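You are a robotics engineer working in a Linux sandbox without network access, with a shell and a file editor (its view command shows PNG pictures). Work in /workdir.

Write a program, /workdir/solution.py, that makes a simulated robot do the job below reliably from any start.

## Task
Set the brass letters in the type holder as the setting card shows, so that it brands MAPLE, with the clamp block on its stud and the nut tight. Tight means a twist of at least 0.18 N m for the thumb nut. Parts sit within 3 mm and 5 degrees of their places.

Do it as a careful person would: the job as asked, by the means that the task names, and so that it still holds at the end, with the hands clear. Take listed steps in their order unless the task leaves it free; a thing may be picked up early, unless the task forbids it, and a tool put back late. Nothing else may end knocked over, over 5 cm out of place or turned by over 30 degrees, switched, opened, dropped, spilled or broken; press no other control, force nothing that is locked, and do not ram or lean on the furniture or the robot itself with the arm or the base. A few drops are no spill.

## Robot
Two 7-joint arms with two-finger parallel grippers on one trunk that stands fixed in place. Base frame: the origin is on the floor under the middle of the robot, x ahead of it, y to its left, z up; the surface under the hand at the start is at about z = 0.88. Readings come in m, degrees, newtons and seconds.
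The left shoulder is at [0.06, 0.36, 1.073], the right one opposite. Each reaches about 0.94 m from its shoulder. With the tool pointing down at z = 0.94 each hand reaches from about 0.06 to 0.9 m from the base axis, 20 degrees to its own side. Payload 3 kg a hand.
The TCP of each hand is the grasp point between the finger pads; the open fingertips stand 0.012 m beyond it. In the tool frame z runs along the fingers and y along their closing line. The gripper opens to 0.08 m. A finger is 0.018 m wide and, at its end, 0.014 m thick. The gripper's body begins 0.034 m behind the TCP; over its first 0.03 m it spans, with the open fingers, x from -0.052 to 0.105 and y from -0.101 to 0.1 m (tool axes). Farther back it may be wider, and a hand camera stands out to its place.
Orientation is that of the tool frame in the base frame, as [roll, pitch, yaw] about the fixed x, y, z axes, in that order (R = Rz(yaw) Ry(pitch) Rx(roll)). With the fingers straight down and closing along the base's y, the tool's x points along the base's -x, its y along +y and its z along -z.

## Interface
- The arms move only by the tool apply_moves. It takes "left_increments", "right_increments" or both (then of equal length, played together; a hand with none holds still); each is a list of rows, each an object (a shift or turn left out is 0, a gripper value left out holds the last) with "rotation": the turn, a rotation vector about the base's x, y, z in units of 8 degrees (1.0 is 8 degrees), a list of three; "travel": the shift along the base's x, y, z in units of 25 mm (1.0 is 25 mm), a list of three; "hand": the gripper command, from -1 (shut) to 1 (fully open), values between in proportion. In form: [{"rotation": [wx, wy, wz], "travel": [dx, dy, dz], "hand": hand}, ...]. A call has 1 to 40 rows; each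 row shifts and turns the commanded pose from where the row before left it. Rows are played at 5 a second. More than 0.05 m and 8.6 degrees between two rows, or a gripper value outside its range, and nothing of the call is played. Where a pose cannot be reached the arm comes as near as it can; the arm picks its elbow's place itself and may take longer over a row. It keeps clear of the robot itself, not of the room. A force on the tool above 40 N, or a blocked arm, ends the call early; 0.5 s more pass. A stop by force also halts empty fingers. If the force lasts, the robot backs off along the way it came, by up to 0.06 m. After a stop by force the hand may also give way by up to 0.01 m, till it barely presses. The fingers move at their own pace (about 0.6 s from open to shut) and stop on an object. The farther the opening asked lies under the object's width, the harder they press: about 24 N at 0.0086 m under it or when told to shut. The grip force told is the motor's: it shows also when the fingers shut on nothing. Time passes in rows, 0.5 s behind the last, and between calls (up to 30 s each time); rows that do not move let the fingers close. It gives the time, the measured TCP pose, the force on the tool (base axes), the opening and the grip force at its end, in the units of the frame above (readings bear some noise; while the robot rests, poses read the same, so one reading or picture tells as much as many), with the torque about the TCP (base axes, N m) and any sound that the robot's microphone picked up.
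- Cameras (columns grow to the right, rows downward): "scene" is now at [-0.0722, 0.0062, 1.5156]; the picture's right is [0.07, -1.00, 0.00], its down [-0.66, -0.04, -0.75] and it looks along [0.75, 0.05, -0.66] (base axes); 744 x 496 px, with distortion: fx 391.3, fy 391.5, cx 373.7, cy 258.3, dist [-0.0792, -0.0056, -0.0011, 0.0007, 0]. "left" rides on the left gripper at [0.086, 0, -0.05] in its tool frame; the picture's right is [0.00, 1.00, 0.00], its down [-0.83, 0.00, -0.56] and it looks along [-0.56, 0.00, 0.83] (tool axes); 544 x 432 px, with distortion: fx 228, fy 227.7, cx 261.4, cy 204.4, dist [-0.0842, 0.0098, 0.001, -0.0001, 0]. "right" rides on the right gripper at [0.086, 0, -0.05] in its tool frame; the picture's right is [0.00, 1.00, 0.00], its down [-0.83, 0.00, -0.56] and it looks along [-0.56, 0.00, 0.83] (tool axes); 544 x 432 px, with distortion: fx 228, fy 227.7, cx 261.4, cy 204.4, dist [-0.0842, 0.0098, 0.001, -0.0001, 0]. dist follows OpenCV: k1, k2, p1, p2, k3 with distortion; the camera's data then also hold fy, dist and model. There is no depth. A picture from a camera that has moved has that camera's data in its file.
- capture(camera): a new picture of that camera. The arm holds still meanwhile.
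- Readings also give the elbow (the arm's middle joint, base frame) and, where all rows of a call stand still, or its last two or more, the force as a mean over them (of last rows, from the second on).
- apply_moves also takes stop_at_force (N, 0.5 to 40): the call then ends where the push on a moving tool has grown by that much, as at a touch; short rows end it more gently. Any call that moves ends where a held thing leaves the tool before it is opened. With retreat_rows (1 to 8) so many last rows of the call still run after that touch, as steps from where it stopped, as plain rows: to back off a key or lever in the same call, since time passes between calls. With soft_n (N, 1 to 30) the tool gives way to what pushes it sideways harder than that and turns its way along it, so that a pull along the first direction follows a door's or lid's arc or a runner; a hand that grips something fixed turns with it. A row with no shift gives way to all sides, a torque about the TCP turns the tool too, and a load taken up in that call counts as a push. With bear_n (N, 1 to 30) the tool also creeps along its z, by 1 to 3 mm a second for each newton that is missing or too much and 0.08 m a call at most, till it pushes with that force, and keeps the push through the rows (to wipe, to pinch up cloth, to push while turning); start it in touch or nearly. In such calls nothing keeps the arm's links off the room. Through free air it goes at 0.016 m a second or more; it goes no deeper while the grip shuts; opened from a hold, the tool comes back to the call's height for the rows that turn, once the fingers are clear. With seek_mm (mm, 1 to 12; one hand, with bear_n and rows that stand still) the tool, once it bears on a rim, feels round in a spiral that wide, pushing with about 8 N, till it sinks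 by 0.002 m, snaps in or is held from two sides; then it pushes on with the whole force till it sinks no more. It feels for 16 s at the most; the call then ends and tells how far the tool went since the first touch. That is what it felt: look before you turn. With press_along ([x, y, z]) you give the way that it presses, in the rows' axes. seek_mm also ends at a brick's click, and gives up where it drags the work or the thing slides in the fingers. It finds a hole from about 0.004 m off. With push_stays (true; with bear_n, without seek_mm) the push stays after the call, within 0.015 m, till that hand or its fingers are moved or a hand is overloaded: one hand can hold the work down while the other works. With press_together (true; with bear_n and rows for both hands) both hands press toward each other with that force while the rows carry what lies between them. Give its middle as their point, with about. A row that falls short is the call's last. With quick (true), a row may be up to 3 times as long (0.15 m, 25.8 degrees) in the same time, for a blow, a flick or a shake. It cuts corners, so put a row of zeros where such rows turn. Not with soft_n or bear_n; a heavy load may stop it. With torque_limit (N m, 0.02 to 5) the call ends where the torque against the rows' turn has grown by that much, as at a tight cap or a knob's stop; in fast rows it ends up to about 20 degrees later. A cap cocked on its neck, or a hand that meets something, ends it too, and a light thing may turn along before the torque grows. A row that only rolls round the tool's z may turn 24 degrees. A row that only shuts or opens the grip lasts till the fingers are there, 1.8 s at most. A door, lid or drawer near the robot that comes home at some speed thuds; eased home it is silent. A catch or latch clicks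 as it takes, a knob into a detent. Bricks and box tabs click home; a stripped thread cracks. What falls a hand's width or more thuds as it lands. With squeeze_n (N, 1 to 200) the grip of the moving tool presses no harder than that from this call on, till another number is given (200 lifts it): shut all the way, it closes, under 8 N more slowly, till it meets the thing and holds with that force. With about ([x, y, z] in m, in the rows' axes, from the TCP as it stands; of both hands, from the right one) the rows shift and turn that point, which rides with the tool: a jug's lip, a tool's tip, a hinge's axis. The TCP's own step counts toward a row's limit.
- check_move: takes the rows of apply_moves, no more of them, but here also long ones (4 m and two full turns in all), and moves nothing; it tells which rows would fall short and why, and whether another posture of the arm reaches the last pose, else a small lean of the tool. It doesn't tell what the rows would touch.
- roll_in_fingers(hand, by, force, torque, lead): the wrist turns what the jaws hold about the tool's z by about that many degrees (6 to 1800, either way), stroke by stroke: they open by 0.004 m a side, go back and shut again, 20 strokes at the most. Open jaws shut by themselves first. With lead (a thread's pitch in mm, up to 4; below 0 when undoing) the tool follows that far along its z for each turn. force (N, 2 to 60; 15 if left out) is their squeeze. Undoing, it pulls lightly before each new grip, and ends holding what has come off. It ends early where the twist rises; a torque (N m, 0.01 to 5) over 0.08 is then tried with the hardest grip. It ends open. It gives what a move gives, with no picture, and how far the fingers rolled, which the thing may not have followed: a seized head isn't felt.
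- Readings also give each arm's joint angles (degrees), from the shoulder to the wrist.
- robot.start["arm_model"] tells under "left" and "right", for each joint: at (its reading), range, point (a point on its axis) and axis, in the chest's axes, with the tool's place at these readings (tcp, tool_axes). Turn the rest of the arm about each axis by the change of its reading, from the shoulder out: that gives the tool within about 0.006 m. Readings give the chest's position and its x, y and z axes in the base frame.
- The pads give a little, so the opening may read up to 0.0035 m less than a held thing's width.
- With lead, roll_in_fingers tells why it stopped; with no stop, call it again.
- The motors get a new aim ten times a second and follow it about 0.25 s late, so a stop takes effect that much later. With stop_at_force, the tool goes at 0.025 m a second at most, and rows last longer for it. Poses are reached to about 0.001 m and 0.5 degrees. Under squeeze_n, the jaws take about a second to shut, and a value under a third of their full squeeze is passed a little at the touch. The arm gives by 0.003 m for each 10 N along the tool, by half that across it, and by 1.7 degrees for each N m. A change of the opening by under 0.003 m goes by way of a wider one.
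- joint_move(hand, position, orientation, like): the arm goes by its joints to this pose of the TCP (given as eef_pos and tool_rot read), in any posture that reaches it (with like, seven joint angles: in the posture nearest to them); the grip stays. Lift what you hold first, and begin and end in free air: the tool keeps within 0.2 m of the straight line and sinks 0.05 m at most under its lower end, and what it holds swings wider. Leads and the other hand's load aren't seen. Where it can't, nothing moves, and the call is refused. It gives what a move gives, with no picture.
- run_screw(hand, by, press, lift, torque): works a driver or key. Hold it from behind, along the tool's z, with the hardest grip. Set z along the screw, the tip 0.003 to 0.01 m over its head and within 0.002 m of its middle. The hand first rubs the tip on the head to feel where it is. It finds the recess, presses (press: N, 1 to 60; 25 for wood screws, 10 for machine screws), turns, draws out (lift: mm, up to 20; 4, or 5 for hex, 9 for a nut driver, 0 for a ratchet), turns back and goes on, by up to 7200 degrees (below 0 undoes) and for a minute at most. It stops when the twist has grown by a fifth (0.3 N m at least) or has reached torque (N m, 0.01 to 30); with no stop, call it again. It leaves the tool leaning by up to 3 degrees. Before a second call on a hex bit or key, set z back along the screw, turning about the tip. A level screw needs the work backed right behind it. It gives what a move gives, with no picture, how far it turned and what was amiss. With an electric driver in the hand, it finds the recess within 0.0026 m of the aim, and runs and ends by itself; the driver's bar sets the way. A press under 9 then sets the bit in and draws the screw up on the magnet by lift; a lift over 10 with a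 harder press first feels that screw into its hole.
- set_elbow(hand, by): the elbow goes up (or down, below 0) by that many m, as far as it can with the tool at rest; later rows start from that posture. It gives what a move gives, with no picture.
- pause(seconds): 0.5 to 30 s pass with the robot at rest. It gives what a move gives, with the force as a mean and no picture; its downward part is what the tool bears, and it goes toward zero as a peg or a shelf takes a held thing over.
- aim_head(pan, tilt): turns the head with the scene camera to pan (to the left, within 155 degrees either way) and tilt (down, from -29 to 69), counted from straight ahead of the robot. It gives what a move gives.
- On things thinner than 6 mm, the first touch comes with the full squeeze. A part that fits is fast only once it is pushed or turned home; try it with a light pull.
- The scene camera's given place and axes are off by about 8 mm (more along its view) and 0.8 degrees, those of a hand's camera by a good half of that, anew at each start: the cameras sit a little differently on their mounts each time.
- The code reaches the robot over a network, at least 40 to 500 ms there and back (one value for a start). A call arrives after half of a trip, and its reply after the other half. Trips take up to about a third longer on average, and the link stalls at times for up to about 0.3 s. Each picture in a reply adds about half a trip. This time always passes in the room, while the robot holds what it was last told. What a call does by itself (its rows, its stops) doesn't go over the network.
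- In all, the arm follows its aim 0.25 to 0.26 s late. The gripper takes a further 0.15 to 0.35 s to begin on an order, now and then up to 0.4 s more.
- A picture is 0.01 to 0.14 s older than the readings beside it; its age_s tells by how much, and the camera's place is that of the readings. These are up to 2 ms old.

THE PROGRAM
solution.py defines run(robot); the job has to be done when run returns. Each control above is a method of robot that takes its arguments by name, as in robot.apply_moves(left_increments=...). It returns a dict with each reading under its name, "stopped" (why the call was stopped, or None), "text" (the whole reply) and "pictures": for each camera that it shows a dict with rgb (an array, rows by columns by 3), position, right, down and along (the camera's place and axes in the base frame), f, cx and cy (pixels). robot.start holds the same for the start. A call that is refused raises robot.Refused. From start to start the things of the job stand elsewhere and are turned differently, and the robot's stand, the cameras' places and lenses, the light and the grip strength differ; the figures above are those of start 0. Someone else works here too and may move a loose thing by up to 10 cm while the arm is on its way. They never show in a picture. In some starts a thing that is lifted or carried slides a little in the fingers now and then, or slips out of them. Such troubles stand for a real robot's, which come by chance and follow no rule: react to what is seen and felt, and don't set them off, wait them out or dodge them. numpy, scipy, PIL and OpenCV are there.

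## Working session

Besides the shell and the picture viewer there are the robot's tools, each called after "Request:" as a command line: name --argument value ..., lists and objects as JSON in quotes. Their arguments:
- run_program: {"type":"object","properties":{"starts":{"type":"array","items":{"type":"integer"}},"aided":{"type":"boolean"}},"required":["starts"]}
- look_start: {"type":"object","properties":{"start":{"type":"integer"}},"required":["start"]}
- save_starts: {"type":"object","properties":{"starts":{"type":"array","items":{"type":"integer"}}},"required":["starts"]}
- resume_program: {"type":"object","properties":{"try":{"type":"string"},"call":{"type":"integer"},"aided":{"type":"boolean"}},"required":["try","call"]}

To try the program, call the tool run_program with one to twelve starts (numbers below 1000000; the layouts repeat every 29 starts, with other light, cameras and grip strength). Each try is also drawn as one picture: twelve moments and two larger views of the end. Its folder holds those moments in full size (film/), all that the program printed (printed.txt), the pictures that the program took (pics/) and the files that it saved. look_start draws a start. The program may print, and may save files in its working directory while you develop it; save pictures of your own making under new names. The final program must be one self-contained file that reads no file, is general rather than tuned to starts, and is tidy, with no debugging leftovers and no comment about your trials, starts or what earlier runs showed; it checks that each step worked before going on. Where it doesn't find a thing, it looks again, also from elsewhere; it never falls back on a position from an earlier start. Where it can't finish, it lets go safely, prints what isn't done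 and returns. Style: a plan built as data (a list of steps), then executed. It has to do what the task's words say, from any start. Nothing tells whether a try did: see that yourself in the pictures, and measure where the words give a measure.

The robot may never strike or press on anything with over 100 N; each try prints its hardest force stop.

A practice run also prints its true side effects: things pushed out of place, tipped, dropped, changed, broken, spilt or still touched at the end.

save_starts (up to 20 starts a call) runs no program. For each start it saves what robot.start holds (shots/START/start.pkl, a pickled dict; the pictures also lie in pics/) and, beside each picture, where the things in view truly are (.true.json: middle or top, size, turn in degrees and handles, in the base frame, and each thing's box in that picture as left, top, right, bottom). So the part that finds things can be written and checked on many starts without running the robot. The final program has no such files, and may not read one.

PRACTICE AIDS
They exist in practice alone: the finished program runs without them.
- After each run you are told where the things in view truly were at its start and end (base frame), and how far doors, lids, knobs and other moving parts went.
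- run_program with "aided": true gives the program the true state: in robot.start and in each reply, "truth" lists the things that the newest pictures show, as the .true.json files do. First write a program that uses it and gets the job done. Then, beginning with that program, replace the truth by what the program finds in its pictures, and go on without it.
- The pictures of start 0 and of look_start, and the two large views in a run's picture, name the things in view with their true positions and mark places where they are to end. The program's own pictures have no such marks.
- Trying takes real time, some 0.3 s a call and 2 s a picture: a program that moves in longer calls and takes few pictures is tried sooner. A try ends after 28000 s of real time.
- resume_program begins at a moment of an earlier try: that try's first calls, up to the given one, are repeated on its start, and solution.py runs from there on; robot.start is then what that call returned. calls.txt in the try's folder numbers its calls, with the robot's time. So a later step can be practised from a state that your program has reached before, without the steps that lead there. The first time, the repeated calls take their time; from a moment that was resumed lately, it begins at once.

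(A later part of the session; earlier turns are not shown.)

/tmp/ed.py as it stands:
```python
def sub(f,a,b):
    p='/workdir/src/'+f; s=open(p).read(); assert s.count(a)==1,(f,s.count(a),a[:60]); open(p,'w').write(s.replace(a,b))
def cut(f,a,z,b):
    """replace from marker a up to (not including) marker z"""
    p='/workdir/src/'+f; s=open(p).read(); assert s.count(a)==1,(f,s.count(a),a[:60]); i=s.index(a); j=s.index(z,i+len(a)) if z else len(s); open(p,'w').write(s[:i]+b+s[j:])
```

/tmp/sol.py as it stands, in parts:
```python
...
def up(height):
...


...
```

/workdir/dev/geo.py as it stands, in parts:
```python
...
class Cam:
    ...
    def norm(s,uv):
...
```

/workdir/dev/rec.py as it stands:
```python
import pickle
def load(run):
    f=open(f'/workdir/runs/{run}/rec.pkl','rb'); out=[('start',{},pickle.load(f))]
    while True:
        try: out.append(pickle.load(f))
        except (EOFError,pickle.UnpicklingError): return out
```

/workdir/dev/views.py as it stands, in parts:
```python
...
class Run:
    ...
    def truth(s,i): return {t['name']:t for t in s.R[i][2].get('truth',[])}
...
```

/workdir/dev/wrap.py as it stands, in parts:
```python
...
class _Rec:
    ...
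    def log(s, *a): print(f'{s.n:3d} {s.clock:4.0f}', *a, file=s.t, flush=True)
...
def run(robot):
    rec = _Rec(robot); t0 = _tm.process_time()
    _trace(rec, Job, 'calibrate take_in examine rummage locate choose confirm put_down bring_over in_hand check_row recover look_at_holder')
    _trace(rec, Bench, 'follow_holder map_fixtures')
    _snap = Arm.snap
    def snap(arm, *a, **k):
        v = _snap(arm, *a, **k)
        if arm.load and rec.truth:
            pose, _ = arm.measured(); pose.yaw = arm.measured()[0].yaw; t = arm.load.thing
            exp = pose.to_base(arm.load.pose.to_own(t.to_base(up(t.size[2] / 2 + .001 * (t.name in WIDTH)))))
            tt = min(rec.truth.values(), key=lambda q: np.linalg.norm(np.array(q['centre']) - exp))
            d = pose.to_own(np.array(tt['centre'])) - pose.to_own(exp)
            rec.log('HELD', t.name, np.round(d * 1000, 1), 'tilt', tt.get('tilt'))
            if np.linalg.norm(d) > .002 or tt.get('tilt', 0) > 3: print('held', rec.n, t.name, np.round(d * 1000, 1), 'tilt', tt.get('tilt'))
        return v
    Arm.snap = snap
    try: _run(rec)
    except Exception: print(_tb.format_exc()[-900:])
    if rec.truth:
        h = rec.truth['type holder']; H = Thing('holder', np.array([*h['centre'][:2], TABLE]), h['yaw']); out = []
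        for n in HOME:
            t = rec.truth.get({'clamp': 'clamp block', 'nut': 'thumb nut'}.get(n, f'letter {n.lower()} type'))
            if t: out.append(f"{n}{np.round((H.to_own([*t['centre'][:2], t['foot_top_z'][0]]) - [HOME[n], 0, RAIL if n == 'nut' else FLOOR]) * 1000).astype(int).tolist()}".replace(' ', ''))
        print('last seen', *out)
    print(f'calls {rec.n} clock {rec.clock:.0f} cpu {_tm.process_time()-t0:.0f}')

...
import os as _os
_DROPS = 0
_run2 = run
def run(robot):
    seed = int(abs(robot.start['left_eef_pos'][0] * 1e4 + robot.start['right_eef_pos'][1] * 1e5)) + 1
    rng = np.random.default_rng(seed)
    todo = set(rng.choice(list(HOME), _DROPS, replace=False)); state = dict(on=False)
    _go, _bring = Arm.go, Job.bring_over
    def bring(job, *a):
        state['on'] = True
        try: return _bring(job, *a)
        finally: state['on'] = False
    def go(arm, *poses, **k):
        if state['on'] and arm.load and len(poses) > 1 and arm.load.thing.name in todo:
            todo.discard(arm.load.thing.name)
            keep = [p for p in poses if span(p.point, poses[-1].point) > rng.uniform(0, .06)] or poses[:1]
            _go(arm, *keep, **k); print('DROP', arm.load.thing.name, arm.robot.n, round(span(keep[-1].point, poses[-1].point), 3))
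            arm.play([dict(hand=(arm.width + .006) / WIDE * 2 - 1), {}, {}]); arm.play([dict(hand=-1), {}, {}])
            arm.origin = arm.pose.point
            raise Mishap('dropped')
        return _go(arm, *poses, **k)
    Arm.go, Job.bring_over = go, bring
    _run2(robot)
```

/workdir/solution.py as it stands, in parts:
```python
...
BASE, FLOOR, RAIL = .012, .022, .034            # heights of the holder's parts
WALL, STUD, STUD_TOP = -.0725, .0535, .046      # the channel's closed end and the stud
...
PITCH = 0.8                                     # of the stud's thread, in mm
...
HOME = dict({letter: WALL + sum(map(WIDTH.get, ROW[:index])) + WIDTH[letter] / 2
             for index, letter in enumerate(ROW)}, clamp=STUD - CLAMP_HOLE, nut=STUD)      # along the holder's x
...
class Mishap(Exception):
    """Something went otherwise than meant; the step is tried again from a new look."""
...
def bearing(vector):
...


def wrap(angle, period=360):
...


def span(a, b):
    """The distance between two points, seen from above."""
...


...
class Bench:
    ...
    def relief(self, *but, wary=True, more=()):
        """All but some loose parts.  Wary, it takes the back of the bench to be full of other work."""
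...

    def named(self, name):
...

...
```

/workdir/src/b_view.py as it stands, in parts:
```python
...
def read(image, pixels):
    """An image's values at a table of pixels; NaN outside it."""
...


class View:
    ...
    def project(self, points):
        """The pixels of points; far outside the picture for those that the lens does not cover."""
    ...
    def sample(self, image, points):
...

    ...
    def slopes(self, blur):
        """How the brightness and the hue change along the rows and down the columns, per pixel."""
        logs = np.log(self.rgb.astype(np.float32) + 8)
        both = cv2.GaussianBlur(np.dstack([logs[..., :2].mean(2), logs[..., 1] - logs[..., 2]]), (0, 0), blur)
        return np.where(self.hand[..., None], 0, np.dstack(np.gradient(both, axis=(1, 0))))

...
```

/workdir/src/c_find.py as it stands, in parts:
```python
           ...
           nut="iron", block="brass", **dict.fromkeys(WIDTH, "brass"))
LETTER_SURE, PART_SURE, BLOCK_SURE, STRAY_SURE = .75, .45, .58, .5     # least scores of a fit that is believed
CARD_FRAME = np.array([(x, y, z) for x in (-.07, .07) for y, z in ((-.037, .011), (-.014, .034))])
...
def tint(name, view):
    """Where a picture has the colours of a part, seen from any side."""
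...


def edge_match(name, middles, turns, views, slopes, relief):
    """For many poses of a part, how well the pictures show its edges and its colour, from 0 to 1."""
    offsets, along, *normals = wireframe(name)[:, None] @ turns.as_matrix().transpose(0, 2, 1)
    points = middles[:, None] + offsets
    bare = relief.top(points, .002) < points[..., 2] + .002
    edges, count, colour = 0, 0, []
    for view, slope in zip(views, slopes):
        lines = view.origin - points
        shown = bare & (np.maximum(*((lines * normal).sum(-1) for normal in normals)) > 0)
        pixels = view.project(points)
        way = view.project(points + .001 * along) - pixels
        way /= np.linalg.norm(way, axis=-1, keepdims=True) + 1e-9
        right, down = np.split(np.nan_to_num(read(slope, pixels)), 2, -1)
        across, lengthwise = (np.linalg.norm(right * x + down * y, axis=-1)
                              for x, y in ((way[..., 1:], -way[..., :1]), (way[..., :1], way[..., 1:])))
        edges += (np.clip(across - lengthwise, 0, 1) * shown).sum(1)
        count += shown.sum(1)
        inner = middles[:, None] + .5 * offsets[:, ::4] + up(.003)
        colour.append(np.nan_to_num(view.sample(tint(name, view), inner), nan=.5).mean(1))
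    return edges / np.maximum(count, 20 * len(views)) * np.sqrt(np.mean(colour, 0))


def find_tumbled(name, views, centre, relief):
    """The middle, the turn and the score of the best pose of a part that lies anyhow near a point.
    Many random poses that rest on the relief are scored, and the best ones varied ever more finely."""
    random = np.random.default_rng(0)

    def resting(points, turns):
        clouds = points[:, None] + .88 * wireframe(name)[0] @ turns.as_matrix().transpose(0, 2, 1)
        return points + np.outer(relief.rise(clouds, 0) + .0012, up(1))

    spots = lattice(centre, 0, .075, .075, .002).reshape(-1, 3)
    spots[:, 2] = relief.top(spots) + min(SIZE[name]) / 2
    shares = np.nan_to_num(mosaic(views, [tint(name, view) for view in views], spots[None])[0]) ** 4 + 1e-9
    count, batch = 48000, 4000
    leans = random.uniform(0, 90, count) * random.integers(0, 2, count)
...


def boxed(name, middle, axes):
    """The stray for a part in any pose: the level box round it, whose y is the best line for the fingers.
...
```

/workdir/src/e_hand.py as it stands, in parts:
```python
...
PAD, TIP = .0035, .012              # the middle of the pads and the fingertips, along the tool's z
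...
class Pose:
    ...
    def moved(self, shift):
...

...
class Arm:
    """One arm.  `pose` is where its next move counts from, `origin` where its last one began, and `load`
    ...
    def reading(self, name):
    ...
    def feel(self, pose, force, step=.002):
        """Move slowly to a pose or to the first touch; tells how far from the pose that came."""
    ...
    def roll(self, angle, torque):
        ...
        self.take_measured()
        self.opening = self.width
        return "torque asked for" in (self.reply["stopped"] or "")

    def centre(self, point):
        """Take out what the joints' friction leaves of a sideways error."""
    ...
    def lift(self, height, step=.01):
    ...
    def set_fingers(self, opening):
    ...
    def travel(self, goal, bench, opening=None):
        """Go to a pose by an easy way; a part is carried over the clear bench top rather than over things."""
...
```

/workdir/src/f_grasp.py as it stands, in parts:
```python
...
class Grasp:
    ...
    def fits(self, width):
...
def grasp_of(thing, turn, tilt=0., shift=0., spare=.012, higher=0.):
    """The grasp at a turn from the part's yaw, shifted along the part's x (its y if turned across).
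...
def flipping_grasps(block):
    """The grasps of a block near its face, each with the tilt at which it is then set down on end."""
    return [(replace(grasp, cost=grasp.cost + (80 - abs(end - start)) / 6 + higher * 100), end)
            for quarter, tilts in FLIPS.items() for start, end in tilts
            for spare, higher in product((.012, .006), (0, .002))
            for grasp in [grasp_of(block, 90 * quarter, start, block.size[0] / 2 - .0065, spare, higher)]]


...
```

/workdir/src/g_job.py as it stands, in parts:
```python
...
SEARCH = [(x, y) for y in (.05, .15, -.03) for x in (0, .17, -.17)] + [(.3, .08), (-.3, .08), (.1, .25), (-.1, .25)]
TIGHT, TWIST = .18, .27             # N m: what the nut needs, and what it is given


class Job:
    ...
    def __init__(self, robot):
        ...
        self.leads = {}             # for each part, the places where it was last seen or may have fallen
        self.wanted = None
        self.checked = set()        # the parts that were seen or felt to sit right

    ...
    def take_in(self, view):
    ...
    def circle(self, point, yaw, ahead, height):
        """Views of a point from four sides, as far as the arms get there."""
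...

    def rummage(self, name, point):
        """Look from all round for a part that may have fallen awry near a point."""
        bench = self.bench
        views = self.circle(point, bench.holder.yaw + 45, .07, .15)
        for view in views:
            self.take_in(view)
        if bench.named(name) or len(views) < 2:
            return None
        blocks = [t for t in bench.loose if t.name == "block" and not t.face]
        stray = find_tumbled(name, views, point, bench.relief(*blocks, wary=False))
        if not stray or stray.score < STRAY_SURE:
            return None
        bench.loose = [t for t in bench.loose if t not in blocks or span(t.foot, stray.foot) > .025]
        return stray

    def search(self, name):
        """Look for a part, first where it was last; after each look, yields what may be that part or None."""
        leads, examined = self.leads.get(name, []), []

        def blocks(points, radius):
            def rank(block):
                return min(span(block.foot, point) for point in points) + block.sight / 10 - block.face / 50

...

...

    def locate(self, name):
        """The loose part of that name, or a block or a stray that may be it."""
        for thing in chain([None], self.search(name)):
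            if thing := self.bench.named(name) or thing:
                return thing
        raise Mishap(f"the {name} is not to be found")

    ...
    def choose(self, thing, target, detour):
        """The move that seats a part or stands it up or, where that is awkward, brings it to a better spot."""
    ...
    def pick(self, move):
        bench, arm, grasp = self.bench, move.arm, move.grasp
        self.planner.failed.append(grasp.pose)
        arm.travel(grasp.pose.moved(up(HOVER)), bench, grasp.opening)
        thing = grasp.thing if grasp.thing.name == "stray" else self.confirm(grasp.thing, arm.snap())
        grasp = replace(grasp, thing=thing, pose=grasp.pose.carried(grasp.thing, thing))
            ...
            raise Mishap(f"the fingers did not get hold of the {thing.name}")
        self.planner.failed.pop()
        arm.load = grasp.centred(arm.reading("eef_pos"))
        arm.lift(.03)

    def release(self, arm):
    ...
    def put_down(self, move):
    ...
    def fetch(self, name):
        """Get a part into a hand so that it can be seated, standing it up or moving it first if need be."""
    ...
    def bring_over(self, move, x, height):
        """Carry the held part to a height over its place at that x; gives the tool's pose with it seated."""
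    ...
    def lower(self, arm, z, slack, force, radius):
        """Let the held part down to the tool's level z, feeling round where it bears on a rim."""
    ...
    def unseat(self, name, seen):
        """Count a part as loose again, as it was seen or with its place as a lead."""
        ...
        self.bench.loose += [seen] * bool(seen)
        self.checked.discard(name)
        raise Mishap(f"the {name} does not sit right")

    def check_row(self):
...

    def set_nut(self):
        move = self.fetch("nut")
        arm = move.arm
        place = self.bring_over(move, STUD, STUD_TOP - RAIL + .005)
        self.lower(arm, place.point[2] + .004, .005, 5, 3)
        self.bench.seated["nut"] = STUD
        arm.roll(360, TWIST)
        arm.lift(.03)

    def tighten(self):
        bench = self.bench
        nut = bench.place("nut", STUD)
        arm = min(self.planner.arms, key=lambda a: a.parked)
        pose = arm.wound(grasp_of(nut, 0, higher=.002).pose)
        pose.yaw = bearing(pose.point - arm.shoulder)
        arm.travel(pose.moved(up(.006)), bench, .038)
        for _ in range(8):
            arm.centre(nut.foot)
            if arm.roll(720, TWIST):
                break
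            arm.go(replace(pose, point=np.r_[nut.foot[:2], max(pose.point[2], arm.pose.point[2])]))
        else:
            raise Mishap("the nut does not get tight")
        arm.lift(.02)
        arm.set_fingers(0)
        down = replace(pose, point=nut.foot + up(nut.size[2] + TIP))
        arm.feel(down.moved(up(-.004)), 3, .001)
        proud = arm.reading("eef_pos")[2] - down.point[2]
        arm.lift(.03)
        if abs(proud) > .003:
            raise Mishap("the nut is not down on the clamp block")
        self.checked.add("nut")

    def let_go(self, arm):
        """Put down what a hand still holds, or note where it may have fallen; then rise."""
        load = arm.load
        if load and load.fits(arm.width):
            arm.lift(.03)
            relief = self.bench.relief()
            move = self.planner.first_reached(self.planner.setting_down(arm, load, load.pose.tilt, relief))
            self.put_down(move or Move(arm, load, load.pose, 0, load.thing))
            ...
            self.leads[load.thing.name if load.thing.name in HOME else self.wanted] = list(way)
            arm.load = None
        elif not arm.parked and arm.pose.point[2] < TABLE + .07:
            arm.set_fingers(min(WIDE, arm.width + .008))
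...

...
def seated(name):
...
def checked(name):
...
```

```bash
cd /workdir; cat > /tmp/e8.py <<'EOF'
import sys; sys.path.insert(0,'/tmp')
from ed import sub, cut
cut('c_find.py','    edges, count, colour = 0, 0, []','def find_tumbled(','''    logs, counts = [], []
    for view, slope in zip(views, slopes):
        lines, pixels = view.origin - points, view.project(points)
        way = view.project(points + .001 * along) - pixels
        way /= np.linalg.norm(way, axis=-1, keepdims=True) + 1e-9
        right, down = np.split(read(slope, pixels), 2, -1)
        across, lengthwise = (np.linalg.norm(right * x + down * y, axis=-1)
                              for x, y in ((way[..., 1:], -way[..., :1]), (way[..., :1], way[..., 1:])))
        shown = bare & np.isfinite(across) & (np.maximum(*((lines * normal).sum(-1) for normal in normals)) > 0)
        inner = middles[:, None] + .6 * offsets[:, ::3] + up(.002)
        colour = np.nan_to_num(view.sample(tint(name, view), inner), nan=.8).mean(1)
        counts.append(shown.sum(1) + 1e-3)
        logs.append(np.log(np.where(shown, np.clip(across - lengthwise, 0, 1), 0).sum(1) / counts[-1] * colour + .05))
    return np.exp(np.average(logs, 0, counts)) * np.minimum(1, np.sum(counts, 0) / (18 * len(views)))


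''')
sub('b_view.py','return np.where(self.hand[..., None], 0, np.dstack','return np.where(self.hand[..., None], np.float32(np.nan), np.dstack')
EOF
python /tmp/e8.py; export OMP_NUM_THREADS=1 OPENBLAS_NUM_THREADS=1; (python /tmp/t24.py pos 015_start{6,7,10,14,16} > /tmp/pos.txt 2>&1 &) ; timeout 570 python /tmp/t24.py neg 015_start{6,7,14} | cut -c1-60 ; cat /tmp/pos.txt
```

```text
NEG 015_start6:121 nut score 0.43 err [-70 214  16] top z 0.
NEG 015_start6:121 clamp score 0.26 err [ -3 113  19] top z 
NEG 015_start6:121 P score 0.72 err [-2 20  2] top z 0.62 tr
NEG 015_start7:233 nut score 0.47 err [ 30 108  16] top z 0.
NEG 015_start7:233 A score 0.53 err [-74  13  25] top z 0.45
NEG 015_start7:233 clamp score 0.33 err [-18 150  18] top z 
NEG 015_start7:480 M score 0.50 err [-71 -21  27] top z 0.30
NEG 015_start7:480 clamp score 0.47 err [-19 129  17] top z 
NEG 015_start7:480 nut score 0.48 err [28 96 16] top z -0.21
NEG 015_start7:691 nut score 0.60 err [0 3 3] top z -1.00 tr
NEG 015_start7:691 clamp score 0.45 err [ 0  0 11] top z 1.0
NEG 015_start14:97 nut score 0.46 err [ -6 107  16] top z 0.
NEG 015_start14:97 L score 0.58 err [ 11 -61  -7] top z -0.4
NEG 015_start14:97 clamp score 0.34 err [ 53 170  28] top z 
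NEG 015_start14:127 nut score 0.48 err [ -7 126  16] top z 0
NEG 015_start14:127 L score 0.55 err [  1 -23   1] top z 0.9
NEG 015_start14:127 clamp score 0.40 err [ -9 174  14] top z
NEG 015_start14:251 nut score 0.49 err [ -5 148  15] top z 0
NEG 015_start14:251 A score 0.60 err [ -1 -21   0] top z -0.
NEG 015_start14:251 clamp score 0.31 err [ 51 153  20] top z
015_start6:121 P score 0.83 err [-1  0 -1] top z 0.56 true tilt 52 box [33 17 32] False 16s
015_start7:233 A score 0.91 err [ 0 -1  1] top z 0.47 true tilt 121 box [31 23 30] False 10s
015_start7:480 M score 0.88 err [0 0 0] top z 0.01 true tilt 90 box [29 25 30] False 9s
    also nut score 0.99 err [0 0 0] top z 0.99 true tilt 0 box [26 25 17] False 13s
015_start7:691 nut score 0.85 err [0 0 1] top z -0.01 true tilt 90 box [14 25 25] True 11s
    also clamp score 0.83 err [ 0 -1  1] top z 0.99 true tilt 0 box [23 48 17] False 8s
015_start10:328 A score 0.86 err [1 0 1] top z -0.52 true tilt 123 box [33 20 32] False 9s
015_start14:97 L score 0.84 err [0 0 0] top z -1.00 true tilt 0 box [23 15 26] False 7s
015_start14:127 L score 0.88 err [0 0 0] top z 1.00 true tilt 0 box [15 22 25] False 8s
015_start14:251 A score 0.82 err [ 1  0 -1] top z -0.58 true tilt 50 box [33 21 33] False 7s
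015_start16:340 A score 0.94 err [0 0 0] top z 0.48 true tilt 60 box [32 22 30] False 8s
```

```bash
cd /workdir; cat > /tmp/e9.py <<'EOF'
import sys; sys.path.insert(0,'/tmp')
from ed import sub, cut
sub('c_find.py','.75, .45, .58, .5  ','.75, .45, .58, .7  ')
sub('f_grasp.py','''    return [(replace(grasp, cost=grasp.cost + (80''','''    shift = min(block.size[0] / 2 - .0065, .003 if block.name == "stray" else 1)
    return [(replace(grasp, cost=grasp.cost + (80''')
sub('f_grasp.py','start, block.size[0] / 2 - .0065, spare','start, shift, spare')
sub('e_hand.py','''        self.opening = self.width
        return "torque asked for" in (self.reply["stopped"] or "")
''','''        self.opening, stopped = self.width, self.reply["stopped"]
        if stopped and "torque asked for" not in stopped:
            raise Mishap(f"the turning stopped: {stopped}")
        return bool(stopped)
''')
sub('g_job.py','''TIGHT, TWIST = .18, .27             # N m: what the nut needs, and what it is given
''','''PROOF, TWIST = .2, .32              # N m: the twist that the nut has to bear, and the most that it is given
THREAD = .0048                      # how far the nut runs down once it is started
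''')
sub('g_job.py','''        self.wanted = None
''','''        self.doubted = set()        # the parts that may lie otherwise than they seem
        self.wanted = None
''')
cut('g_job.py','    def rummage(self, name, point):','    def search(self, name):','''    def rummage(self, name, point):
        """Look from all round for a part near a point; gives it as a stray unless it lies as it was thought to."""
        bench = self.bench
        views = self.circle(point, bench.holder.yaw + 45, .07, .15)
        unsure = [t for t in bench.loose if t.name in (name, "block") and span(t.foot, point) < .08]
        if len(views) > 1:
            *pose, score = find_tumbled(name, views, point, bench.relief(*unsure, wary=False))
            if score > STRAY_SURE:
                stray = boxed(name, *pose)
                for thing in unsure:
                    same = np.linalg.norm(thing.middle - stray.middle) < .004 and not stray.face
                    if same and (thing.name == name or thing.face):
                        return thing
                    if thing.name == name or span(thing.foot, stray.foot) < .03:
                        bench.loose.remove(thing)
                return stray
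        for view in views:
            self.take_in(view)
        return None

''')
sub('g_job.py','''            if thing := self.bench.named(name) or thing:
                return thing
''','''            if thing := self.bench.named(name) or thing:
                return name in self.doubted and thing.name != "stray" and self.rummage(name, thing.foot) or thing
''')
sub('g_job.py','''        self.planner.failed.append(grasp.pose)
''','''        self.planner.failed.append(grasp.pose)
        self.doubted.add(self.wanted)
''')
sub('g_job.py','''        self.planner.failed.pop()
''','''        self.planner.failed.pop()
        if thing.name != "stray":
            self.doubted.remove(self.wanted)
''')
sub('g_job.py','''            arm.load = None
        elif not arm.parked''','''            self.doubted.add(self.wanted)
            arm.load = None
        elif not arm.parked''')
sub('g_job.py','''        self.checked.discard(name)
''','''        self.checked.discard(name)
        self.doubted.add(name)
''')
cut('g_job.py','    def set_nut(self):','    def let_go(self, arm):','''    def set_nut(self):
        """Give the nut a first turn on the stud, and pull lightly to see that it has taken the thread."""
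        move = self.fetch("nut")
        arm, load = move.arm, move.arm.load
        place = self.bring_over(move, STUD, STUD_TOP - RAIL + .005)
        self.lower(arm, place.point[2] + .001, .008, 5, 3)
        if arm.reading("eef_pos")[2] < place.point[2] + .0025:
            self.let_go(arm)
            move = self.choose(replace(self.locate("nut"), name="stray", face=True), None, 99)
            self.pick(move)
            self.put_down(move)
            raise Mishap("the nut was upside down")
        self.bench.seated["nut"] = STUD
        arm.roll(360, PROOF)
        arm.set_fingers(0)
        if not load.fits(arm.width):
            self.unseat("nut", None)
        if not arm.feel(arm.pose.moved(up(.008)), 2.5, .001) and load.fits(arm.width):
            arm.load = load
            self.unseat("nut", None)
        arm.set_fingers(load.opening)
        arm.lift(.03)

    def tighten(self):
        """Run the nut down till it bears the twist twice, give it more, and feel how high it stands."""
        nut = self.bench.place("nut", STUD)
        arm = min(self.planner.arms, key=lambda a: a.parked)
        pose = replace(grasp_of(nut, 0, higher=.001).pose, yaw=bearing(nut.foot - arm.shoulder))

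        def roll(angle, torque, higher=0.):
            arm.go(pose.moved(up(higher)))
            arm.centre(nut.foot)
            return arm.roll(angle, torque)

        arm.travel(pose.moved(up(THREAD)), self.bench, .038)
        if not any(roll(720, PROOF, max(0., THREAD - turns * PITCH / 1000)) and roll(240, PROOF)
                   for turns in range(0, 12, 2)):
            raise Mishap("the nut does not get tight")
        for _ in range(2):
            roll(90, TWIST)
        arm.lift(.02)
        arm.set_fingers(0)
        down = replace(pose, point=nut.foot + up(nut.size[2] + TIP))
        arm.feel(down.moved(up(-.004)), 3, .001)
        proud = arm.reading("eef_pos")[2] - down.point[2]
        arm.lift(.03)
        if abs(proud) > .002:
            raise Mishap("the nut is not down on the clamp block")
        self.checked.add("nut")

''')
EOF
python /tmp/e9.py
python - <<'EOF'
p='/workdir/dev/wrap.py'; s=open(p).read()
s=s.replace("todo = set(rng.choice(list(HOME), _DROPS, replace=False))","todo = set(rng.choice(list(HOME), _DROPS, replace=False)) if isinstance(_DROPS, int) else set(_DROPS)")
s=s.replace("* 1e5)) + 1","* 1e5)) + _SEED").replace("_DROPS = 0","_DROPS, _SEED = 0, 1")
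s=s.replace("    if rec.truth:\n        h =","    if rec.truth:\n        print('nut yaw', [r for r in rec.nuts][-5:])\n        h =")
s=s.replace("    Arm.snap = snap\n","""    Arm.snap = snap
    _roll = Arm.roll; rec.nuts = []
    def roll(arm, *a):
        r = _roll(arm, *a); n = arm.reply['fingers rolled']
        if rec.truth and (r or a[0] < 360): _snap(arm); rec.nuts.append(f"{n:.0f}{'!' * r}{rec.truth['thumb nut']['yaw'] - rec.truth['type holder']['yaw']:.0f}")
        return r
    Arm.roll = roll
""")
open(p,'w').write(s)
EOF
sed -i "s/^_DROPS, _SEED = .*/_DROPS, _SEED = ['nut', 'clamp'], 2/" dev/wrap.py; ./mk.sh; echo 'PLAN = [PLAN[0], PLAN[-4], PLAN[-2], PLAN[-1]]' >> solution.py
```

```text
1930 solution.py
```

Request:
run_program --starts '[0,1,3,7,12,13,16,19]' --aided true

```text
start 0: the program ran to its end; ended at 976 s after 505 calls; force stops 0; side effects: none; picture: runs/019_start0/film.png
truly, at the start (base frame, m): letter e type middle [0.761, 0.023, 0.893], turned -90.0 degrees; letter l type middle [0.759, -0.18, 0.893], turned 84.0 degrees; letter p type middle [0.634, 0.138, 0.893], turned -88.0 degrees; letter a type middle [0.537, 0.038, 0.893], turned -76.0 degrees; letter m type middle [0.765, 0.183, 0.893], turned -175.0 degrees; clamp block middle [0.583, -0.17, 0.886], turned -134.0 degrees; thumb nut middle [0.57, -0.104, 0.887], turned 133.0 degrees; vice jaw middle [0.54, -0.3, 0.95], slid to 0.0 (shut 0.0, open 0.08); letter s type middle [0.72, -0.063, 0.901], turned -88.0 degrees; type board middle [0.72, -0.015, 0.884], turned -90.0 degrees; type holder middle [0.605, 0.02, 0.903], turned -90.0 degrees; bench scale tare button middle [0.834, -0.155, 0.899], slid to -0.0 (shut 0.0, open 0.002); vice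 screw bar middle [0.465, -0.3, 0.926], turned to 0.0 degrees (shut 0.0, open 200.0); setting card middle [0.666, 0.266, 0.922], turned -79.0 degrees; pasteboard care card middle [0.805, -0.3, 0.88], turned -86.0 degrees; letter h type middle [0.72, 0.081, 0.901], turned -92.0 degrees
truly, at the end (base frame, m): letter e type middle [0.761, 0.023, 0.893], turned -90.0 degrees; letter l type middle [0.759, -0.18, 0.893], turned 84.0 degrees; letter p type middle [0.634, 0.138, 0.893], turned -88.0 degrees; letter a type middle [0.537, 0.038, 0.893], turned -76.0 degrees; letter m type middle [0.765, 0.183, 0.893], turned -175.0 degrees; clamp block middle [0.609, -0.024, 0.924], turned -60.0 degrees; thumb nut middle [0.57, -0.104, 0.887], turned 133.0 degrees; vice screw bar middle [0.465, -0.3, 0.926], turned to 0.0 degrees (shut 0.0, open 200.0); vice jaw middle [0.54, -0.3, 0.95], slid to 0.0 (shut 0.0, open 0.08)
truly, parts that move: vice jaw slides from 0 (shut) to 80 (open) mm: 0 at the start, 0 to 0 on the way, 0 at the end; bench scale tare button slides from 0 (shut) to 2 (open) mm: -0 at the start, -0 to -0 on the way, -0 at the end; vice screw bar turns from 0 (shut) to 200 (open) degrees: 0 at the start, 0 to 0 on the way, 0 at the end; wax drawer slides from 0 (shut) to 330 (open) mm: 0 at the start, 0 to 0 on the way, 0 at the end; abrasives drawer slides from 0 (shut) to 330 (open) mm: 0 at the start, 0 to 0 on the way, 0 at the end
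DROP clamp 72 0.008
Hitch: dropped.
Hitch: the clamp is not to be found.
Hitch: the clamp is not to be found.
Hitch: the clamp is not to be found.
Hitch: the clamp is not to be found.
Hitch: the clamp is not to be found.
Not done: put the clamp block on its stud; start the nut on the stud; tighten the nut.
nut yaw []
last seen E[62,156,-22] L[249,154,-22] P[-85,29,-22] A[-4,-68,-22] M[-170,160,-22] clamp[0,4,3] nut[70,-35,-34]
calls 505 clock 976 cpu 346

start 1: the program ran to its end; ended at 1013 s after 494 calls; force stops 0; side effects: none; picture: runs/019_start1/film.png
truly, at the start (base frame, m): letter e type middle [0.646, -0.201, 0.893], turned 91.0 degrees; letter l type middle [0.597, -0.236, 0.893], turned 90.0 degrees; letter p type middle [0.701, -0.063, 0.901], turned -130.0 degrees; letter a type middle [0.656, -0.277, 0.893], turned -26.0 degrees; letter m type middle [0.672, -0.115, 0.893], turned -45.0 degrees; clamp block middle [0.539, -0.082, 0.886], turned 76.0 degrees; thumb nut middle [0.54, -0.18, 0.887], turned -84.0 degrees; vice jaw middle [0.54, -0.4, 0.95], slid to 0.0 (shut 0.0, open 0.08); vice screw bar middle [0.465, -0.4, 0.926], turned to 0.0 degrees (shut 0.0, open 200.0); setting card middle [0.698, 0.168, 0.922], turned -70.0 degrees; letter h type middle [0.72, -0.019, 0.901], turned -92.0 degrees; type holder middle [0.605, -0.08, 0.903], turned -90.0 degrees; bare ash butter board middle [0.865, 0.145, 0.886], turned 0.0 degrees; type board middle [0.72, -0.115, 0.884], turned -90.0 degrees; letter s type middle [0.72, -0.163, 0.901], turned -88.0 degrees
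truly, at the end (base frame, m): letter e type middle [0.646, -0.201, 0.893], turned 91.0 degrees; letter l type middle [0.597, -0.236, 0.893], turned 90.0 degrees; letter p type middle [0.701, -0.063, 0.901], turned -130.0 degrees; letter a type middle [0.656, -0.277, 0.893], turned -26.0 degrees; letter m type middle [0.68, -0.114, 0.893], turned -50.0 degrees; clamp block middle [0.655, -0.111, 0.891], turned -93.0 degrees; thumb nut middle [0.54, -0.18, 0.887], turned -84.0 degrees; vice screw bar middle [0.465, -0.4, 0.926], turned to 0.0 degrees (shut 0.0, open 200.0); vice jaw middle [0.54, -0.4, 0.95], slid to 0.0 (shut 0.0, open 0.08)
truly, parts that move: vice jaw slides from 0 (shut) to 80 (open) mm: 0 at the start, 0 to 0 on the way, 0 at the end; vice screw bar turns from 0 (shut) to 200 (open) degrees: 0 at the start, 0 to 0 on the way, 0 at the end; bench scale tare button slides from 0 (shut) to 2 (open) mm: -0 at the start, -0 to -0 on the way, -0 at the end; wax drawer slides from 0 (shut) to 330 (open) mm: 0 at the start, 0 to 0 on the way, 0 at the end; abrasives drawer slides from 0 (shut) to 330 (open) mm: 0 at the start, 0 to 0 on the way, 0 at the end; ink pad lid turns from 0 (shut) to 180 (open) degrees: 180 at the start, 180 to 180 on the way, 180 at the end
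DROP clamp 76 0.032
Hitch: dropped.
Hitch: the clamp is not to be found.
Hitch: the clamp is not to be found.
Hitch: the clamp is not to be found.
Hitch: the clamp is not to be found.
Hitch: the clamp is not to be found.
Not done: put the clamp block on its stud; start the nut on the stud; tighten the nut.
nut yaw []
last seen E[186,41,-22] L[205,-8,-22] P[16,96,-14] A[212,51,-22] M[27,75,-22] clamp[-13,50,-22] nut[46,-65,-34]
calls 494 clock 1013 cpu 311

start 3: the program ran to its end; ended at 965 s after 482 calls; force stops 0; side effects: none; picture: runs/019_start3/film.png
truly, at the start (base frame, m): letter e type middle [0.67, 0.007, 0.893], turned 141.0 degrees; letter l type middle [0.768, -0.172, 0.893], turned 47.0 degrees; letter p type middle [0.601, 0.172, 0.893], turned -137.0 degrees; letter a type middle [0.736, 0.028, 0.901], turned -115.0 degrees; letter m type middle [0.669, 0.136, 0.893], turned 57.0 degrees; clamp block middle [0.558, -0.156, 0.886], turned 96.0 degrees; thumb nut middle [0.642, -0.097, 0.887], turned -1.0 degrees; vice jaw middle [0.54, -0.3, 0.95], slid to 0.0 (shut 0.0, open 0.08); vice screw bar middle [0.465, -0.3, 0.926], turned to 0.0 degrees (shut 0.0, open 200.0); setting card middle [0.698, 0.245, 0.922], turned -92.0 degrees; type holder middle [0.605, 0.02, 0.903], turned -90.0 degrees; letter s type middle [0.72, -0.063, 0.901], turned -88.0 degrees; type board middle [0.72, -0.015, 0.884], turned -90.0 degrees; letter h type middle [0.72, 0.081, 0.901], turned -92.0 degrees; bare ash butter board middle [0.865, 0.245, 0.886], turned 0.0 degrees; bench scale tare button middle [0.834, -0.155, 0.899], slid to -0.0 (shut 0.0, open 0.002)
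truly, at the end (base frame, m): letter e type middle [0.67, 0.007, 0.893], turned 141.0 degrees; letter l type middle [0.768, -0.172, 0.893], turned 47.0 degrees; letter p type middle [0.601, 0.172, 0.893], turned -137.0 degrees; letter a type middle [0.736, 0.028, 0.901], turned -115.0 degrees; letter m type middle [0.669, 0.136, 0.893], turned 57.0 degrees; clamp block middle [0.601, -0.021, 0.922], turned -116.0 degrees; thumb nut middle [0.642, -0.097, 0.887], turned -1.0 degrees; vice screw bar middle [0.465, -0.3, 0.926], turned to 0.0 degrees (shut 0.0, open 200.0); vice jaw middle [0.54, -0.3, 0.95], slid to 0.0 (shut 0.0, open 0.08)
truly, parts that move: vice jaw slides from 0 (shut) to 80 (open) mm: 0 at the start, 0 to 0 on the way, 0 at the end; vice screw bar turns from 0 (shut) to 200 (open) degrees: 0 at the start, 0 to 0 on the way, 0 at the end; bench scale tare button slides from 0 (shut) to 2 (open) mm: -0 at the start, -0 to -0 on the way, -0 at the end; wax drawer slides from 0 (shut) to 330 (open) mm: 0 at the start, 0 to 0 on the way, 0 at the end; abrasives drawer slides from 0 (shut) to 330 (open) mm: 0 at the start, 0 to 0 on the way, 0 at the end
DROP clamp 50 0.008
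Hitch: dropped.
Hitch: the clamp is not to be found.
Hitch: the clamp is not to be found.
Hitch: the clamp is not to be found.
Hitch: the clamp is not to be found.
Hitch: the clamp is not to be found.
Not done: put the clamp block on its stud; start the nut on the stud; tighten the nut.
nut yaw []
last seen E[78,65,-22] L[241,163,-22] P[-119,-4,-22] A[7,131,-14] M[-123,64,-22] clamp[-3,-4,1] nut[64,37,-34]
calls 482 clock 964 cpu 323

start 7: the program ran to its end; ended at 751 s after 302 calls; force stops 0; side effects: none; picture: runs/019_start7/film.png
truly, at the start (base frame, m): letter e type middle [0.459, -0.138, 0.893], turned -50.0 degrees; letter l type middle [0.67, 0.125, 0.893], turned -150.0 degrees; letter p type middle [0.501, 0.159, 0.893], turned -57.0 degrees; letter a type middle [0.571, 0.012, 0.893], turned 3.0 degrees; letter m type middle [0.668, -0.063, 0.893], turned -36.0 degrees; clamp block middle [0.552, -0.169, 0.886], turned -125.0 degrees; thumb nut middle [0.505, -0.101, 0.887], turned 81.0 degrees; vice jaw middle [0.44, -0.3, 0.95], slid to 0.0 (shut 0.0, open 0.08); setting card middle [0.572, 0.277, 0.922], turned -78.0 degrees; vice screw bar middle [0.365, -0.3, 0.926], turned to 0.0 degrees (shut 0.0, open 200.0); letter h type middle [0.62, 0.081, 0.901], turned -92.0 degrees; letter s type middle [0.62, -0.063, 0.901], turned -88.0 degrees; type holder middle [0.505, 0.02, 0.903], turned -90.0 degrees; bench scale tare button middle [0.734, -0.155, 0.899], slid to -0.0 (shut 0.0, open 0.002); type board middle [0.62, -0.015, 0.884], turned -90.0 degrees; bare ash butter board middle [0.765, 0.245, 0.886], turned 0.0 degrees
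truly, at the end (base frame, m): letter e type middle [0.459, -0.138, 0.893], turned -50.0 degrees; letter l type middle [0.67, 0.125, 0.893], turned -150.0 degrees; letter p type middle [0.501, 0.159, 0.893], turned -57.0 degrees; letter a type middle [0.571, 0.012, 0.893], turned 3.0 degrees; letter m type middle [0.668, -0.063, 0.893], turned -36.0 degrees; clamp block middle [0.505, -0.023, 0.908], turned -90.0 degrees; thumb nut middle [0.504, -0.034, 0.921], turned 66.0 degrees; vice screw bar middle [0.365, -0.3, 0.926], turned to 0.0 degrees (shut 0.0, open 200.0); vice jaw middle [0.44, -0.3, 0.95], slid to 0.0 (shut 0.0, open 0.08)
truly, parts that move: vice jaw slides from 0 (shut) to 80 (open) mm: 0 at the start, 0 to 0 on the way, 0 at the end; vice screw bar turns from 0 (shut) to 200 (open) degrees: 0 at the start, 0 to 0 on the way, 0 at the end; bench scale tare button slides from 0 (shut) to 2 (open) mm: -0 at the start, -0 to -0 on the way, -0 at the end; wax drawer slides from 0 (shut) to 330 (open) mm: 0 at the start, 0 to 0 on the way, 0 at the end
DROP clamp 51 0.034
Hitch: dropped.
DROP nut 174 0.04
Hitch: dropped.
Done.
nut yaw ['352!159', '220!158', '31!158', '90157']
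last seen E[223,-43,-22] L[-59,163,-22] P[-106,-6,-22] A[21,66,-22] M[73,164,-22] clamp[-1,1,0] nut[1,0,0]
calls 302 clock 750 cpu 111

start 12: the program ran to its end; ended at 882 s after 332 calls; force stops 0; side effects: none; picture: runs/019_start12/film.png
truly, at the start (base frame, m): letter e type middle [0.548, 0.137, 0.893], turned 96.0 degrees; letter l type middle [0.543, -0.168, 0.893], turned -121.0 degrees; letter p type middle [0.57, 0.082, 0.893], turned 138.0 degrees; letter a type middle [0.447, -0.106, 0.893], turned -111.0 degrees; letter m type middle [0.493, -0.093, 0.893], turned 12.0 degrees; clamp block middle [0.48, -0.158, 0.886], turned 149.0 degrees; thumb nut middle [0.437, -0.035, 0.887], turned -158.0 degrees; setting card middle [0.562, 0.261, 0.922], turned -58.0 degrees; vice jaw middle [0.44, -0.3, 0.95], slid to 0.0 (shut 0.0, open 0.08); letter s type middle [0.62, -0.063, 0.901], turned -88.0 degrees; vice screw bar middle [0.365, -0.3, 0.926], turned to 0.0 degrees (shut 0.0, open 200.0); letter h type middle [0.62, 0.081, 0.901], turned -92.0 degrees; bench scale tare button middle [0.734, -0.155, 0.899], slid to -0.0 (shut 0.0, open 0.002); type board middle [0.62, -0.015, 0.884], turned -90.0 degrees; type holder middle [0.505, 0.02, 0.903], turned -90.0 degrees; pasteboard care card middle [0.705, -0.3, 0.88], turned -86.0 degrees
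truly, at the end (base frame, m): letter e type middle [0.548, 0.137, 0.893], turned 96.0 degrees; letter l type middle [0.543, -0.168, 0.893], turned -121.0 degrees; letter p type middle [0.57, 0.082, 0.893], turned 138.0 degrees; letter a type middle [0.447, -0.106, 0.893], turned -111.0 degrees; letter m type middle [0.493, -0.093, 0.893], turned 12.0 degrees; clamp block middle [0.506, -0.023, 0.908], turned -90.0 degrees; thumb nut middle [0.506, -0.033, 0.921], turned 165.0 degrees; vice screw bar middle [0.365, -0.3, 0.926], turned to 0.0 degrees (shut 0.0, open 200.0); vice jaw middle [0.44, -0.3, 0.95], slid to 0.0 (shut 0.0, open 0.08)
truly, parts that move: vice jaw slides from 0 (shut) to 80 (open) mm: 0 at the start, 0 to 0 on the way, 0 at the end; vice screw bar turns from 0 (shut) to 200 (open) degrees: 0 at the start, 0 to 0 on the way, 0 at the end; bench scale tare button slides from 0 (shut) to 2 (open) mm: -0 at the start, -0 to -0 on the way, -0 at the end; abrasives drawer slides from 0 (shut) to 330 (open) mm: 0 at the start, 0 to 0 on the way, 0 at the end; wax drawer slides from 0 (shut) to 330 (open) mm: 0 at the start, 0 to 0 on the way, 0 at the end
DROP clamp 72 0.032
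Hitch: dropped.
Hitch: the stray has left the fingers.
DROP nut 203 0.055
Hitch: dropped.
Hitch: the nut has left the fingers.
Hitch: the left arm stopped: stopped in row 1 (left hand): the held thing left the tool; the commanded pose is now the measured one.
Done.
nut yaw ['352!255', '0!255', '17!255', '17!255']
last seen E[-52,42,-22] L[238,37,-22] P[-28,64,-22] A[142,-59,-22] M[107,-13,-22] clamp[0,0,0] nut[1,0,0]
calls 332 clock 882 cpu 147

start 13: the program ran to its end; ended at 666 s after 268 calls; force stops 0; side effects: none; picture: runs/019_start13/film.png
truly, at the start (base frame, m): letter e type middle [0.718, -0.01, 0.901], turned -62.0 degrees; letter l type middle [0.702, -0.078, 0.901], turned -179.0 degrees; letter p type middle [0.656, -0.152, 0.893], turned -173.0 degrees; letter a type middle [0.683, -0.227, 0.893], turned -89.0 degrees; letter m type middle [0.67, -0.009, 0.893], turned -89.0 degrees; clamp block middle [0.554, -0.203, 0.886], turned 91.0 degrees; thumb nut middle [0.599, -0.156, 0.887], turned -79.0 degrees; vice jaw middle [0.54, -0.35, 0.95], slid to 0.0 (shut 0.0, open 0.08); vice screw bar middle [0.465, -0.35, 0.926], turned to 0.0 degrees (shut 0.0, open 200.0); setting card middle [0.628, 0.208, 0.922], turned -81.0 degrees; type holder middle [0.605, -0.03, 0.903], turned -90.0 degrees; letter h type middle [0.72, 0.031, 0.901], turned -92.0 degrees; type board middle [0.72, -0.065, 0.884], turned -90.0 degrees; letter s type middle [0.72, -0.113, 0.901], turned -88.0 degrees; bare ash butter board middle [0.865, 0.195, 0.886], turned 0.0 degrees
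truly, at the end (base frame, m): letter e type middle [0.718, -0.01, 0.901], turned -62.0 degrees; letter l type middle [0.702, -0.078, 0.901], turned -179.0 degrees; letter p type middle [0.656, -0.152, 0.893], turned -173.0 degrees; letter a type middle [0.683, -0.227, 0.893], turned -89.0 degrees; letter m type middle [0.67, -0.009, 0.893], turned -89.0 degrees; clamp block middle [0.604, -0.075, 0.908], turned -90.0 degrees; thumb nut middle [0.604, -0.084, 0.921], turned -137.0 degrees; vice screw bar middle [0.465, -0.35, 0.926], turned to 0.0 degrees (shut 0.0, open 200.0); vice jaw middle [0.54, -0.35, 0.95], slid to 0.0 (shut 0.0, open 0.08)
truly, parts that move: vice jaw slides from 0 (shut) to 80 (open) mm: 0 at the start, 0 to 0 on the way, 0 at the end; vice screw bar turns from 0 (shut) to 200 (open) degrees: 0 at the start, 0 to 0 on the way, 0 at the end; bench scale tare button slides from 0 (shut) to 2 (open) mm: -0 at the start, -0 to -0 on the way, -0 at the end; wax drawer slides from 0 (shut) to 330 (open) mm: 0 at the start, 0 to 0 on the way, 0 at the end; dial turns from 0 (shut) to 355 (open) degrees: 0 at the start, 0 to 0 on the way, 0 at the end
DROP clamp 51 0.016
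Hitch: dropped.
Hitch: the fingers met something on their way down to the stray.
DROP nut 185 0.028
Hitch: dropped.
Done.
nut yaw ['360!-38', '0!-40', '21!-44', '90-47']
last seen E[45,113,-14] L[97,97,-14] P[155,51,-22] A[212,78,-22] M[-28,65,-22] clamp[1,-1,0] nut[1,-1,0]
calls 268 clock 666 cpu 145

start 16: the program ran to its end; ended at 957 s after 414 calls; force stops 0; side effects: none; picture: runs/019_start16/film.png
truly, at the start (base frame, m): letter e type middle [0.62, 0.081, 0.893], turned -170.0 degrees; letter l type middle [0.695, 0.125, 0.901], turned 53.0 degrees; letter p type middle [0.568, -0.113, 0.893], turned 163.0 degrees; letter a type middle [0.624, -0.105, 0.893], turned 26.0 degrees; letter m type middle [0.544, 0.174, 0.893], turned 151.0 degrees; clamp block middle [0.494, -0.145, 0.886], turned 179.0 degrees; thumb nut middle [0.598, -0.172, 0.887], turned 95.0 degrees; setting card middle [0.653, 0.264, 0.922], turned -97.0 degrees; vice jaw middle [0.49, -0.3, 0.95], slid to 0.0 (shut 0.0, open 0.08); letter h type middle [0.682, 0.081, 0.901], turned -94.0 degrees; pasteboard care card middle [0.755, -0.3, 0.88], turned -86.0 degrees; vice screw bar middle [0.415, -0.3, 0.926], turned to 0.0 degrees (shut 0.0, open 200.0); bench scale tare button middle [0.784, -0.155, 0.899], slid to -0.0 (shut 0.0, open 0.002); bare ash butter board middle [0.815, 0.245, 0.886], turned 0.0 degrees; type holder middle [0.555, 0.02, 0.903], turned -90.0 degrees; letter s type middle [0.676, -0.063, 0.901], turned -90.0 degrees
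truly, at the end (base frame, m): letter e type middle [0.62, 0.081, 0.893], turned -170.0 degrees; letter l type middle [0.695, 0.125, 0.901], turned 53.0 degrees; letter p type middle [0.543, -0.177, 0.894], turned 163.0 degrees; letter a type middle [0.624, -0.105, 0.893], turned 26.0 degrees; letter m type middle [0.544, 0.174, 0.893], turned 151.0 degrees; clamp block middle [0.553, -0.023, 0.908], turned -91.0 degrees; thumb nut middle [0.553, -0.034, 0.921], turned -168.0 degrees; vice screw bar middle [0.415, -0.3, 0.926], turned to 0.0 degrees (shut 0.0, open 200.0); vice jaw middle [0.49, -0.3, 0.95], slid to 0.0 (shut 0.0, open 0.08)
truly, parts that move: vice jaw slides from 0 (shut) to 80 (open) mm: 0 at the start, 0 to 0 on the way, 0 at the end; vice screw bar turns from 0 (shut) to 200 (open) degrees: 0 at the start, 0 to 0 on the way, 0 at the end; bench scale tare button slides from 0 (shut) to 2 (open) mm: -0 at the start, -0 to -0 on the way, -0 at the end; wax drawer slides from 0 (shut) to 330 (open) mm: 0 at the start, 0 to 0 on the way, 0 at the end
DROP clamp 75 0.04
Hitch: dropped.
held 140 clamp [0.  0.2 0. ] tilt 180
DROP nut 161 0.026
Hitch: dropped.
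held 202 nut [-0.3 -0.3 -0.5] tilt 180
Hitch: the nut does not sit right.
held 258 nut [0.4 0.1 0.3] tilt 180
Hitch: the nut was upside down.
Done.
nut yaw ['364!-75', '1!-76', '90-76', '90-77']
last seen E[2,65,-22] L[-58,139,-14] P[230,-8,-22] A[138,72,-22] M[-161,-13,-22] clamp[-1,0,0] nut[1,0,0]
calls 414 clock 957 cpu 196

start 19: the program ran to its end; ended at 600 s after 227 calls; force stops 0; side effects: none; picture: runs/019_start19/film.png
truly, at the start (base frame, m): letter e type middle [0.619, 0.076, 0.901], turned 77.0 degrees; letter l type middle [0.51, 0.244, 0.893], turned -155.0 degrees; letter p type middle [0.57, 0.08, 0.893], turned 40.0 degrees; letter a type middle [0.439, 0.031, 0.893], turned 53.0 degrees; letter m type middle [0.664, 0.264, 0.893], turned -87.0 degrees; clamp block middle [0.478, -0.061, 0.886], turned -162.0 degrees; thumb nut middle [0.527, 0.001, 0.887], turned -153.0 degrees; setting card middle [0.532, 0.379, 0.922], turned -71.0 degrees; vice jaw middle [0.44, -0.2, 0.95], slid to 0.0 (shut 0.0, open 0.08); pasteboard care card middle [0.705, -0.2, 0.88], turned -86.0 degrees; letter h type middle [0.629, 0.133, 0.901], turned -92.0 degrees; bare ash butter board middle [0.765, 0.345, 0.886], turned 0.0 degrees; bench scale tare button middle [0.734, -0.055, 0.899], slid to -0.0 (shut 0.0, open 0.002); letter s type middle [0.629, -0.011, 0.901], turned -88.0 degrees; rubber stamp middle [0.83, -0.15, 0.919], turned -90.0 degrees; type holder middle [0.505, 0.12, 0.903], turned -90.0 degrees
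truly, at the end (base frame, m): letter e type middle [0.619, 0.076, 0.901], turned 77.0 degrees; letter l type middle [0.51, 0.244, 0.893], turned -155.0 degrees; letter p type middle [0.57, 0.08, 0.893], turned 40.0 degrees; letter a type middle [0.439, 0.031, 0.893], turned 53.0 degrees; letter m type middle [0.664, 0.264, 0.893], turned -87.0 degrees; clamp block middle [0.505, 0.077, 0.908], turned -90.0 degrees; thumb nut middle [0.505, 0.067, 0.921], turned 169.0 degrees; setting card middle [0.532, 0.379, 0.922], turned -71.0 degrees
truly, parts that move: vice jaw slides from 0 (shut) to 80 (open) mm: 0 at the start, 0 to 0 on the way, 0 at the end; bench scale tare button slides from 0 (shut) to 2 (open) mm: -0 at the start, -0 to -0 on the way, -0 at the end; vice screw bar turns from 0 (shut) to 200 (open) degrees: 0 at the start, 0 to 0 on the way, 0 at the end; abrasives drawer slides from 0 (shut) to 330 (open) mm: 0 at the start, 0 to 0 on the way, 0 at the end; wax drawer slides from 0 (shut) to 330 (open) mm: 0 at the start, 0 to 0 on the way, 0 at the end
DROP clamp 71 0.057
Hitch: dropped.
held 114 clamp [-0.1 -0.   0.6] tilt 180
DROP nut 135 0.033
Hitch: dropped.
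Done.
nut yaw ['361!262', '21!261', '90259', '90259']
last seen E[110,114,-14] L[-74,5,-22] P[74,65,-22] A[104,-66,-22] M[-150,159,-22] clamp[0,0,0] nut[0,0,0]
calls 227 clock 600 cpu 86
```

```bash
cd /workdir; cat > /tmp/t26.py <<'EOF'
import sys,glob; sys.path.insert(0,'dev')
import rec
for run in sorted(g for p in sys.argv[1:] for g in glob.glob('runs/'+p+'_*')):
    run=run[5:]; R=rec.load(run); T={}; y0=None; out=[]; rolled=False
    for i,(n,k,r) in enumerate(R):
        if not isinstance(r,dict): continue
        for t in r.get('truth') or []: T[t['name']]=t
        if n=='roll_in_fingers':
            if k['by']==360: y0=T['thumb nut']['yaw']-T['type holder']['yaw']; out=[]
            last=k; rolled=True; g=k['hand']
        if n=='capture' and y0 is not None and rolled and any(t['name']=='thumb nut' for t in r.get('truth') or []):
            out.append(f"{last['torque']}:{(y0-(T['thumb nut']['yaw']-T['type holder']['yaw'])+180)%360-180:.0f}"); rolled=False
    if out: print(run,max(q.get(g+'_grasp_force',0) for m,kk,q in R if isinstance(q,dict)),*out[-13:])
EOF
python /tmp/t26.py 013 014 015 017 019; for s in 0 1 3; do grep "> rummage" runs/019_start$s/trace.txt | head -2; done
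```

```text
013_start18 27.8 0.27:19
013_start2 36.8 0.27:23
013_start38 27.7 0.27:22
013_start9 40.9 0.27:23
014_start1 39.8 0.27:24
014_start12 36.8 0.27:26
014_start13 39.8 0.27:21
014_start3 31.5 0.27:25
014_start5 44.1 0.27:163
015_start16 20.6 0.27:19 0.27:21 0.27:21 0.27:22
015_start7 23.7 0.27:0 0.27:-7 0.27:-6 0.27:-5
017_start10 43.7 0.06:-151 0.06:0 0.06:2 0.1:7 0.14:11 0.18:22 0.2:24 0.2:23 0.24:24 0.27:22 0.27:28 0.32:24 0.36:30
017_start16 20.6 0.06:151 0.06:0 0.06:-2 0.1:2 0.14:9 0.18:13 0.2:17 0.2:17 0.24:18 0.27:18 0.27:19 0.32:19 0.36:20
019_start12 37.0 0.2:28 0.2:28 0.32:28 0.32:28
019_start13 39.6 0.2:21 0.2:23 0.32:27 0.32:30
019_start16 20.6 0.2:16 0.2:17 0.32:17 0.32:18
019_start19 32.7 0.2:22 0.2:23 0.32:25 0.32:25
019_start7 23.6 0.2:21 0.2:22 0.32:22 0.32:23
 84  153 > rummage clamp [0.6072, -0.034, 0.9741]
169  312 > rummage clamp [0.6072, -0.034, 0.9741]
 88  197 > rummage clamp [0.6338, -0.1129, 0.9726]
170  357 > rummage clamp [0.6338, -0.1129, 0.9726]
 62  124 > rummage clamp [0.6022, -0.0335, 0.9739]
146  284 > rummage clamp [0.6022, -0.0335, 0.9739]
```

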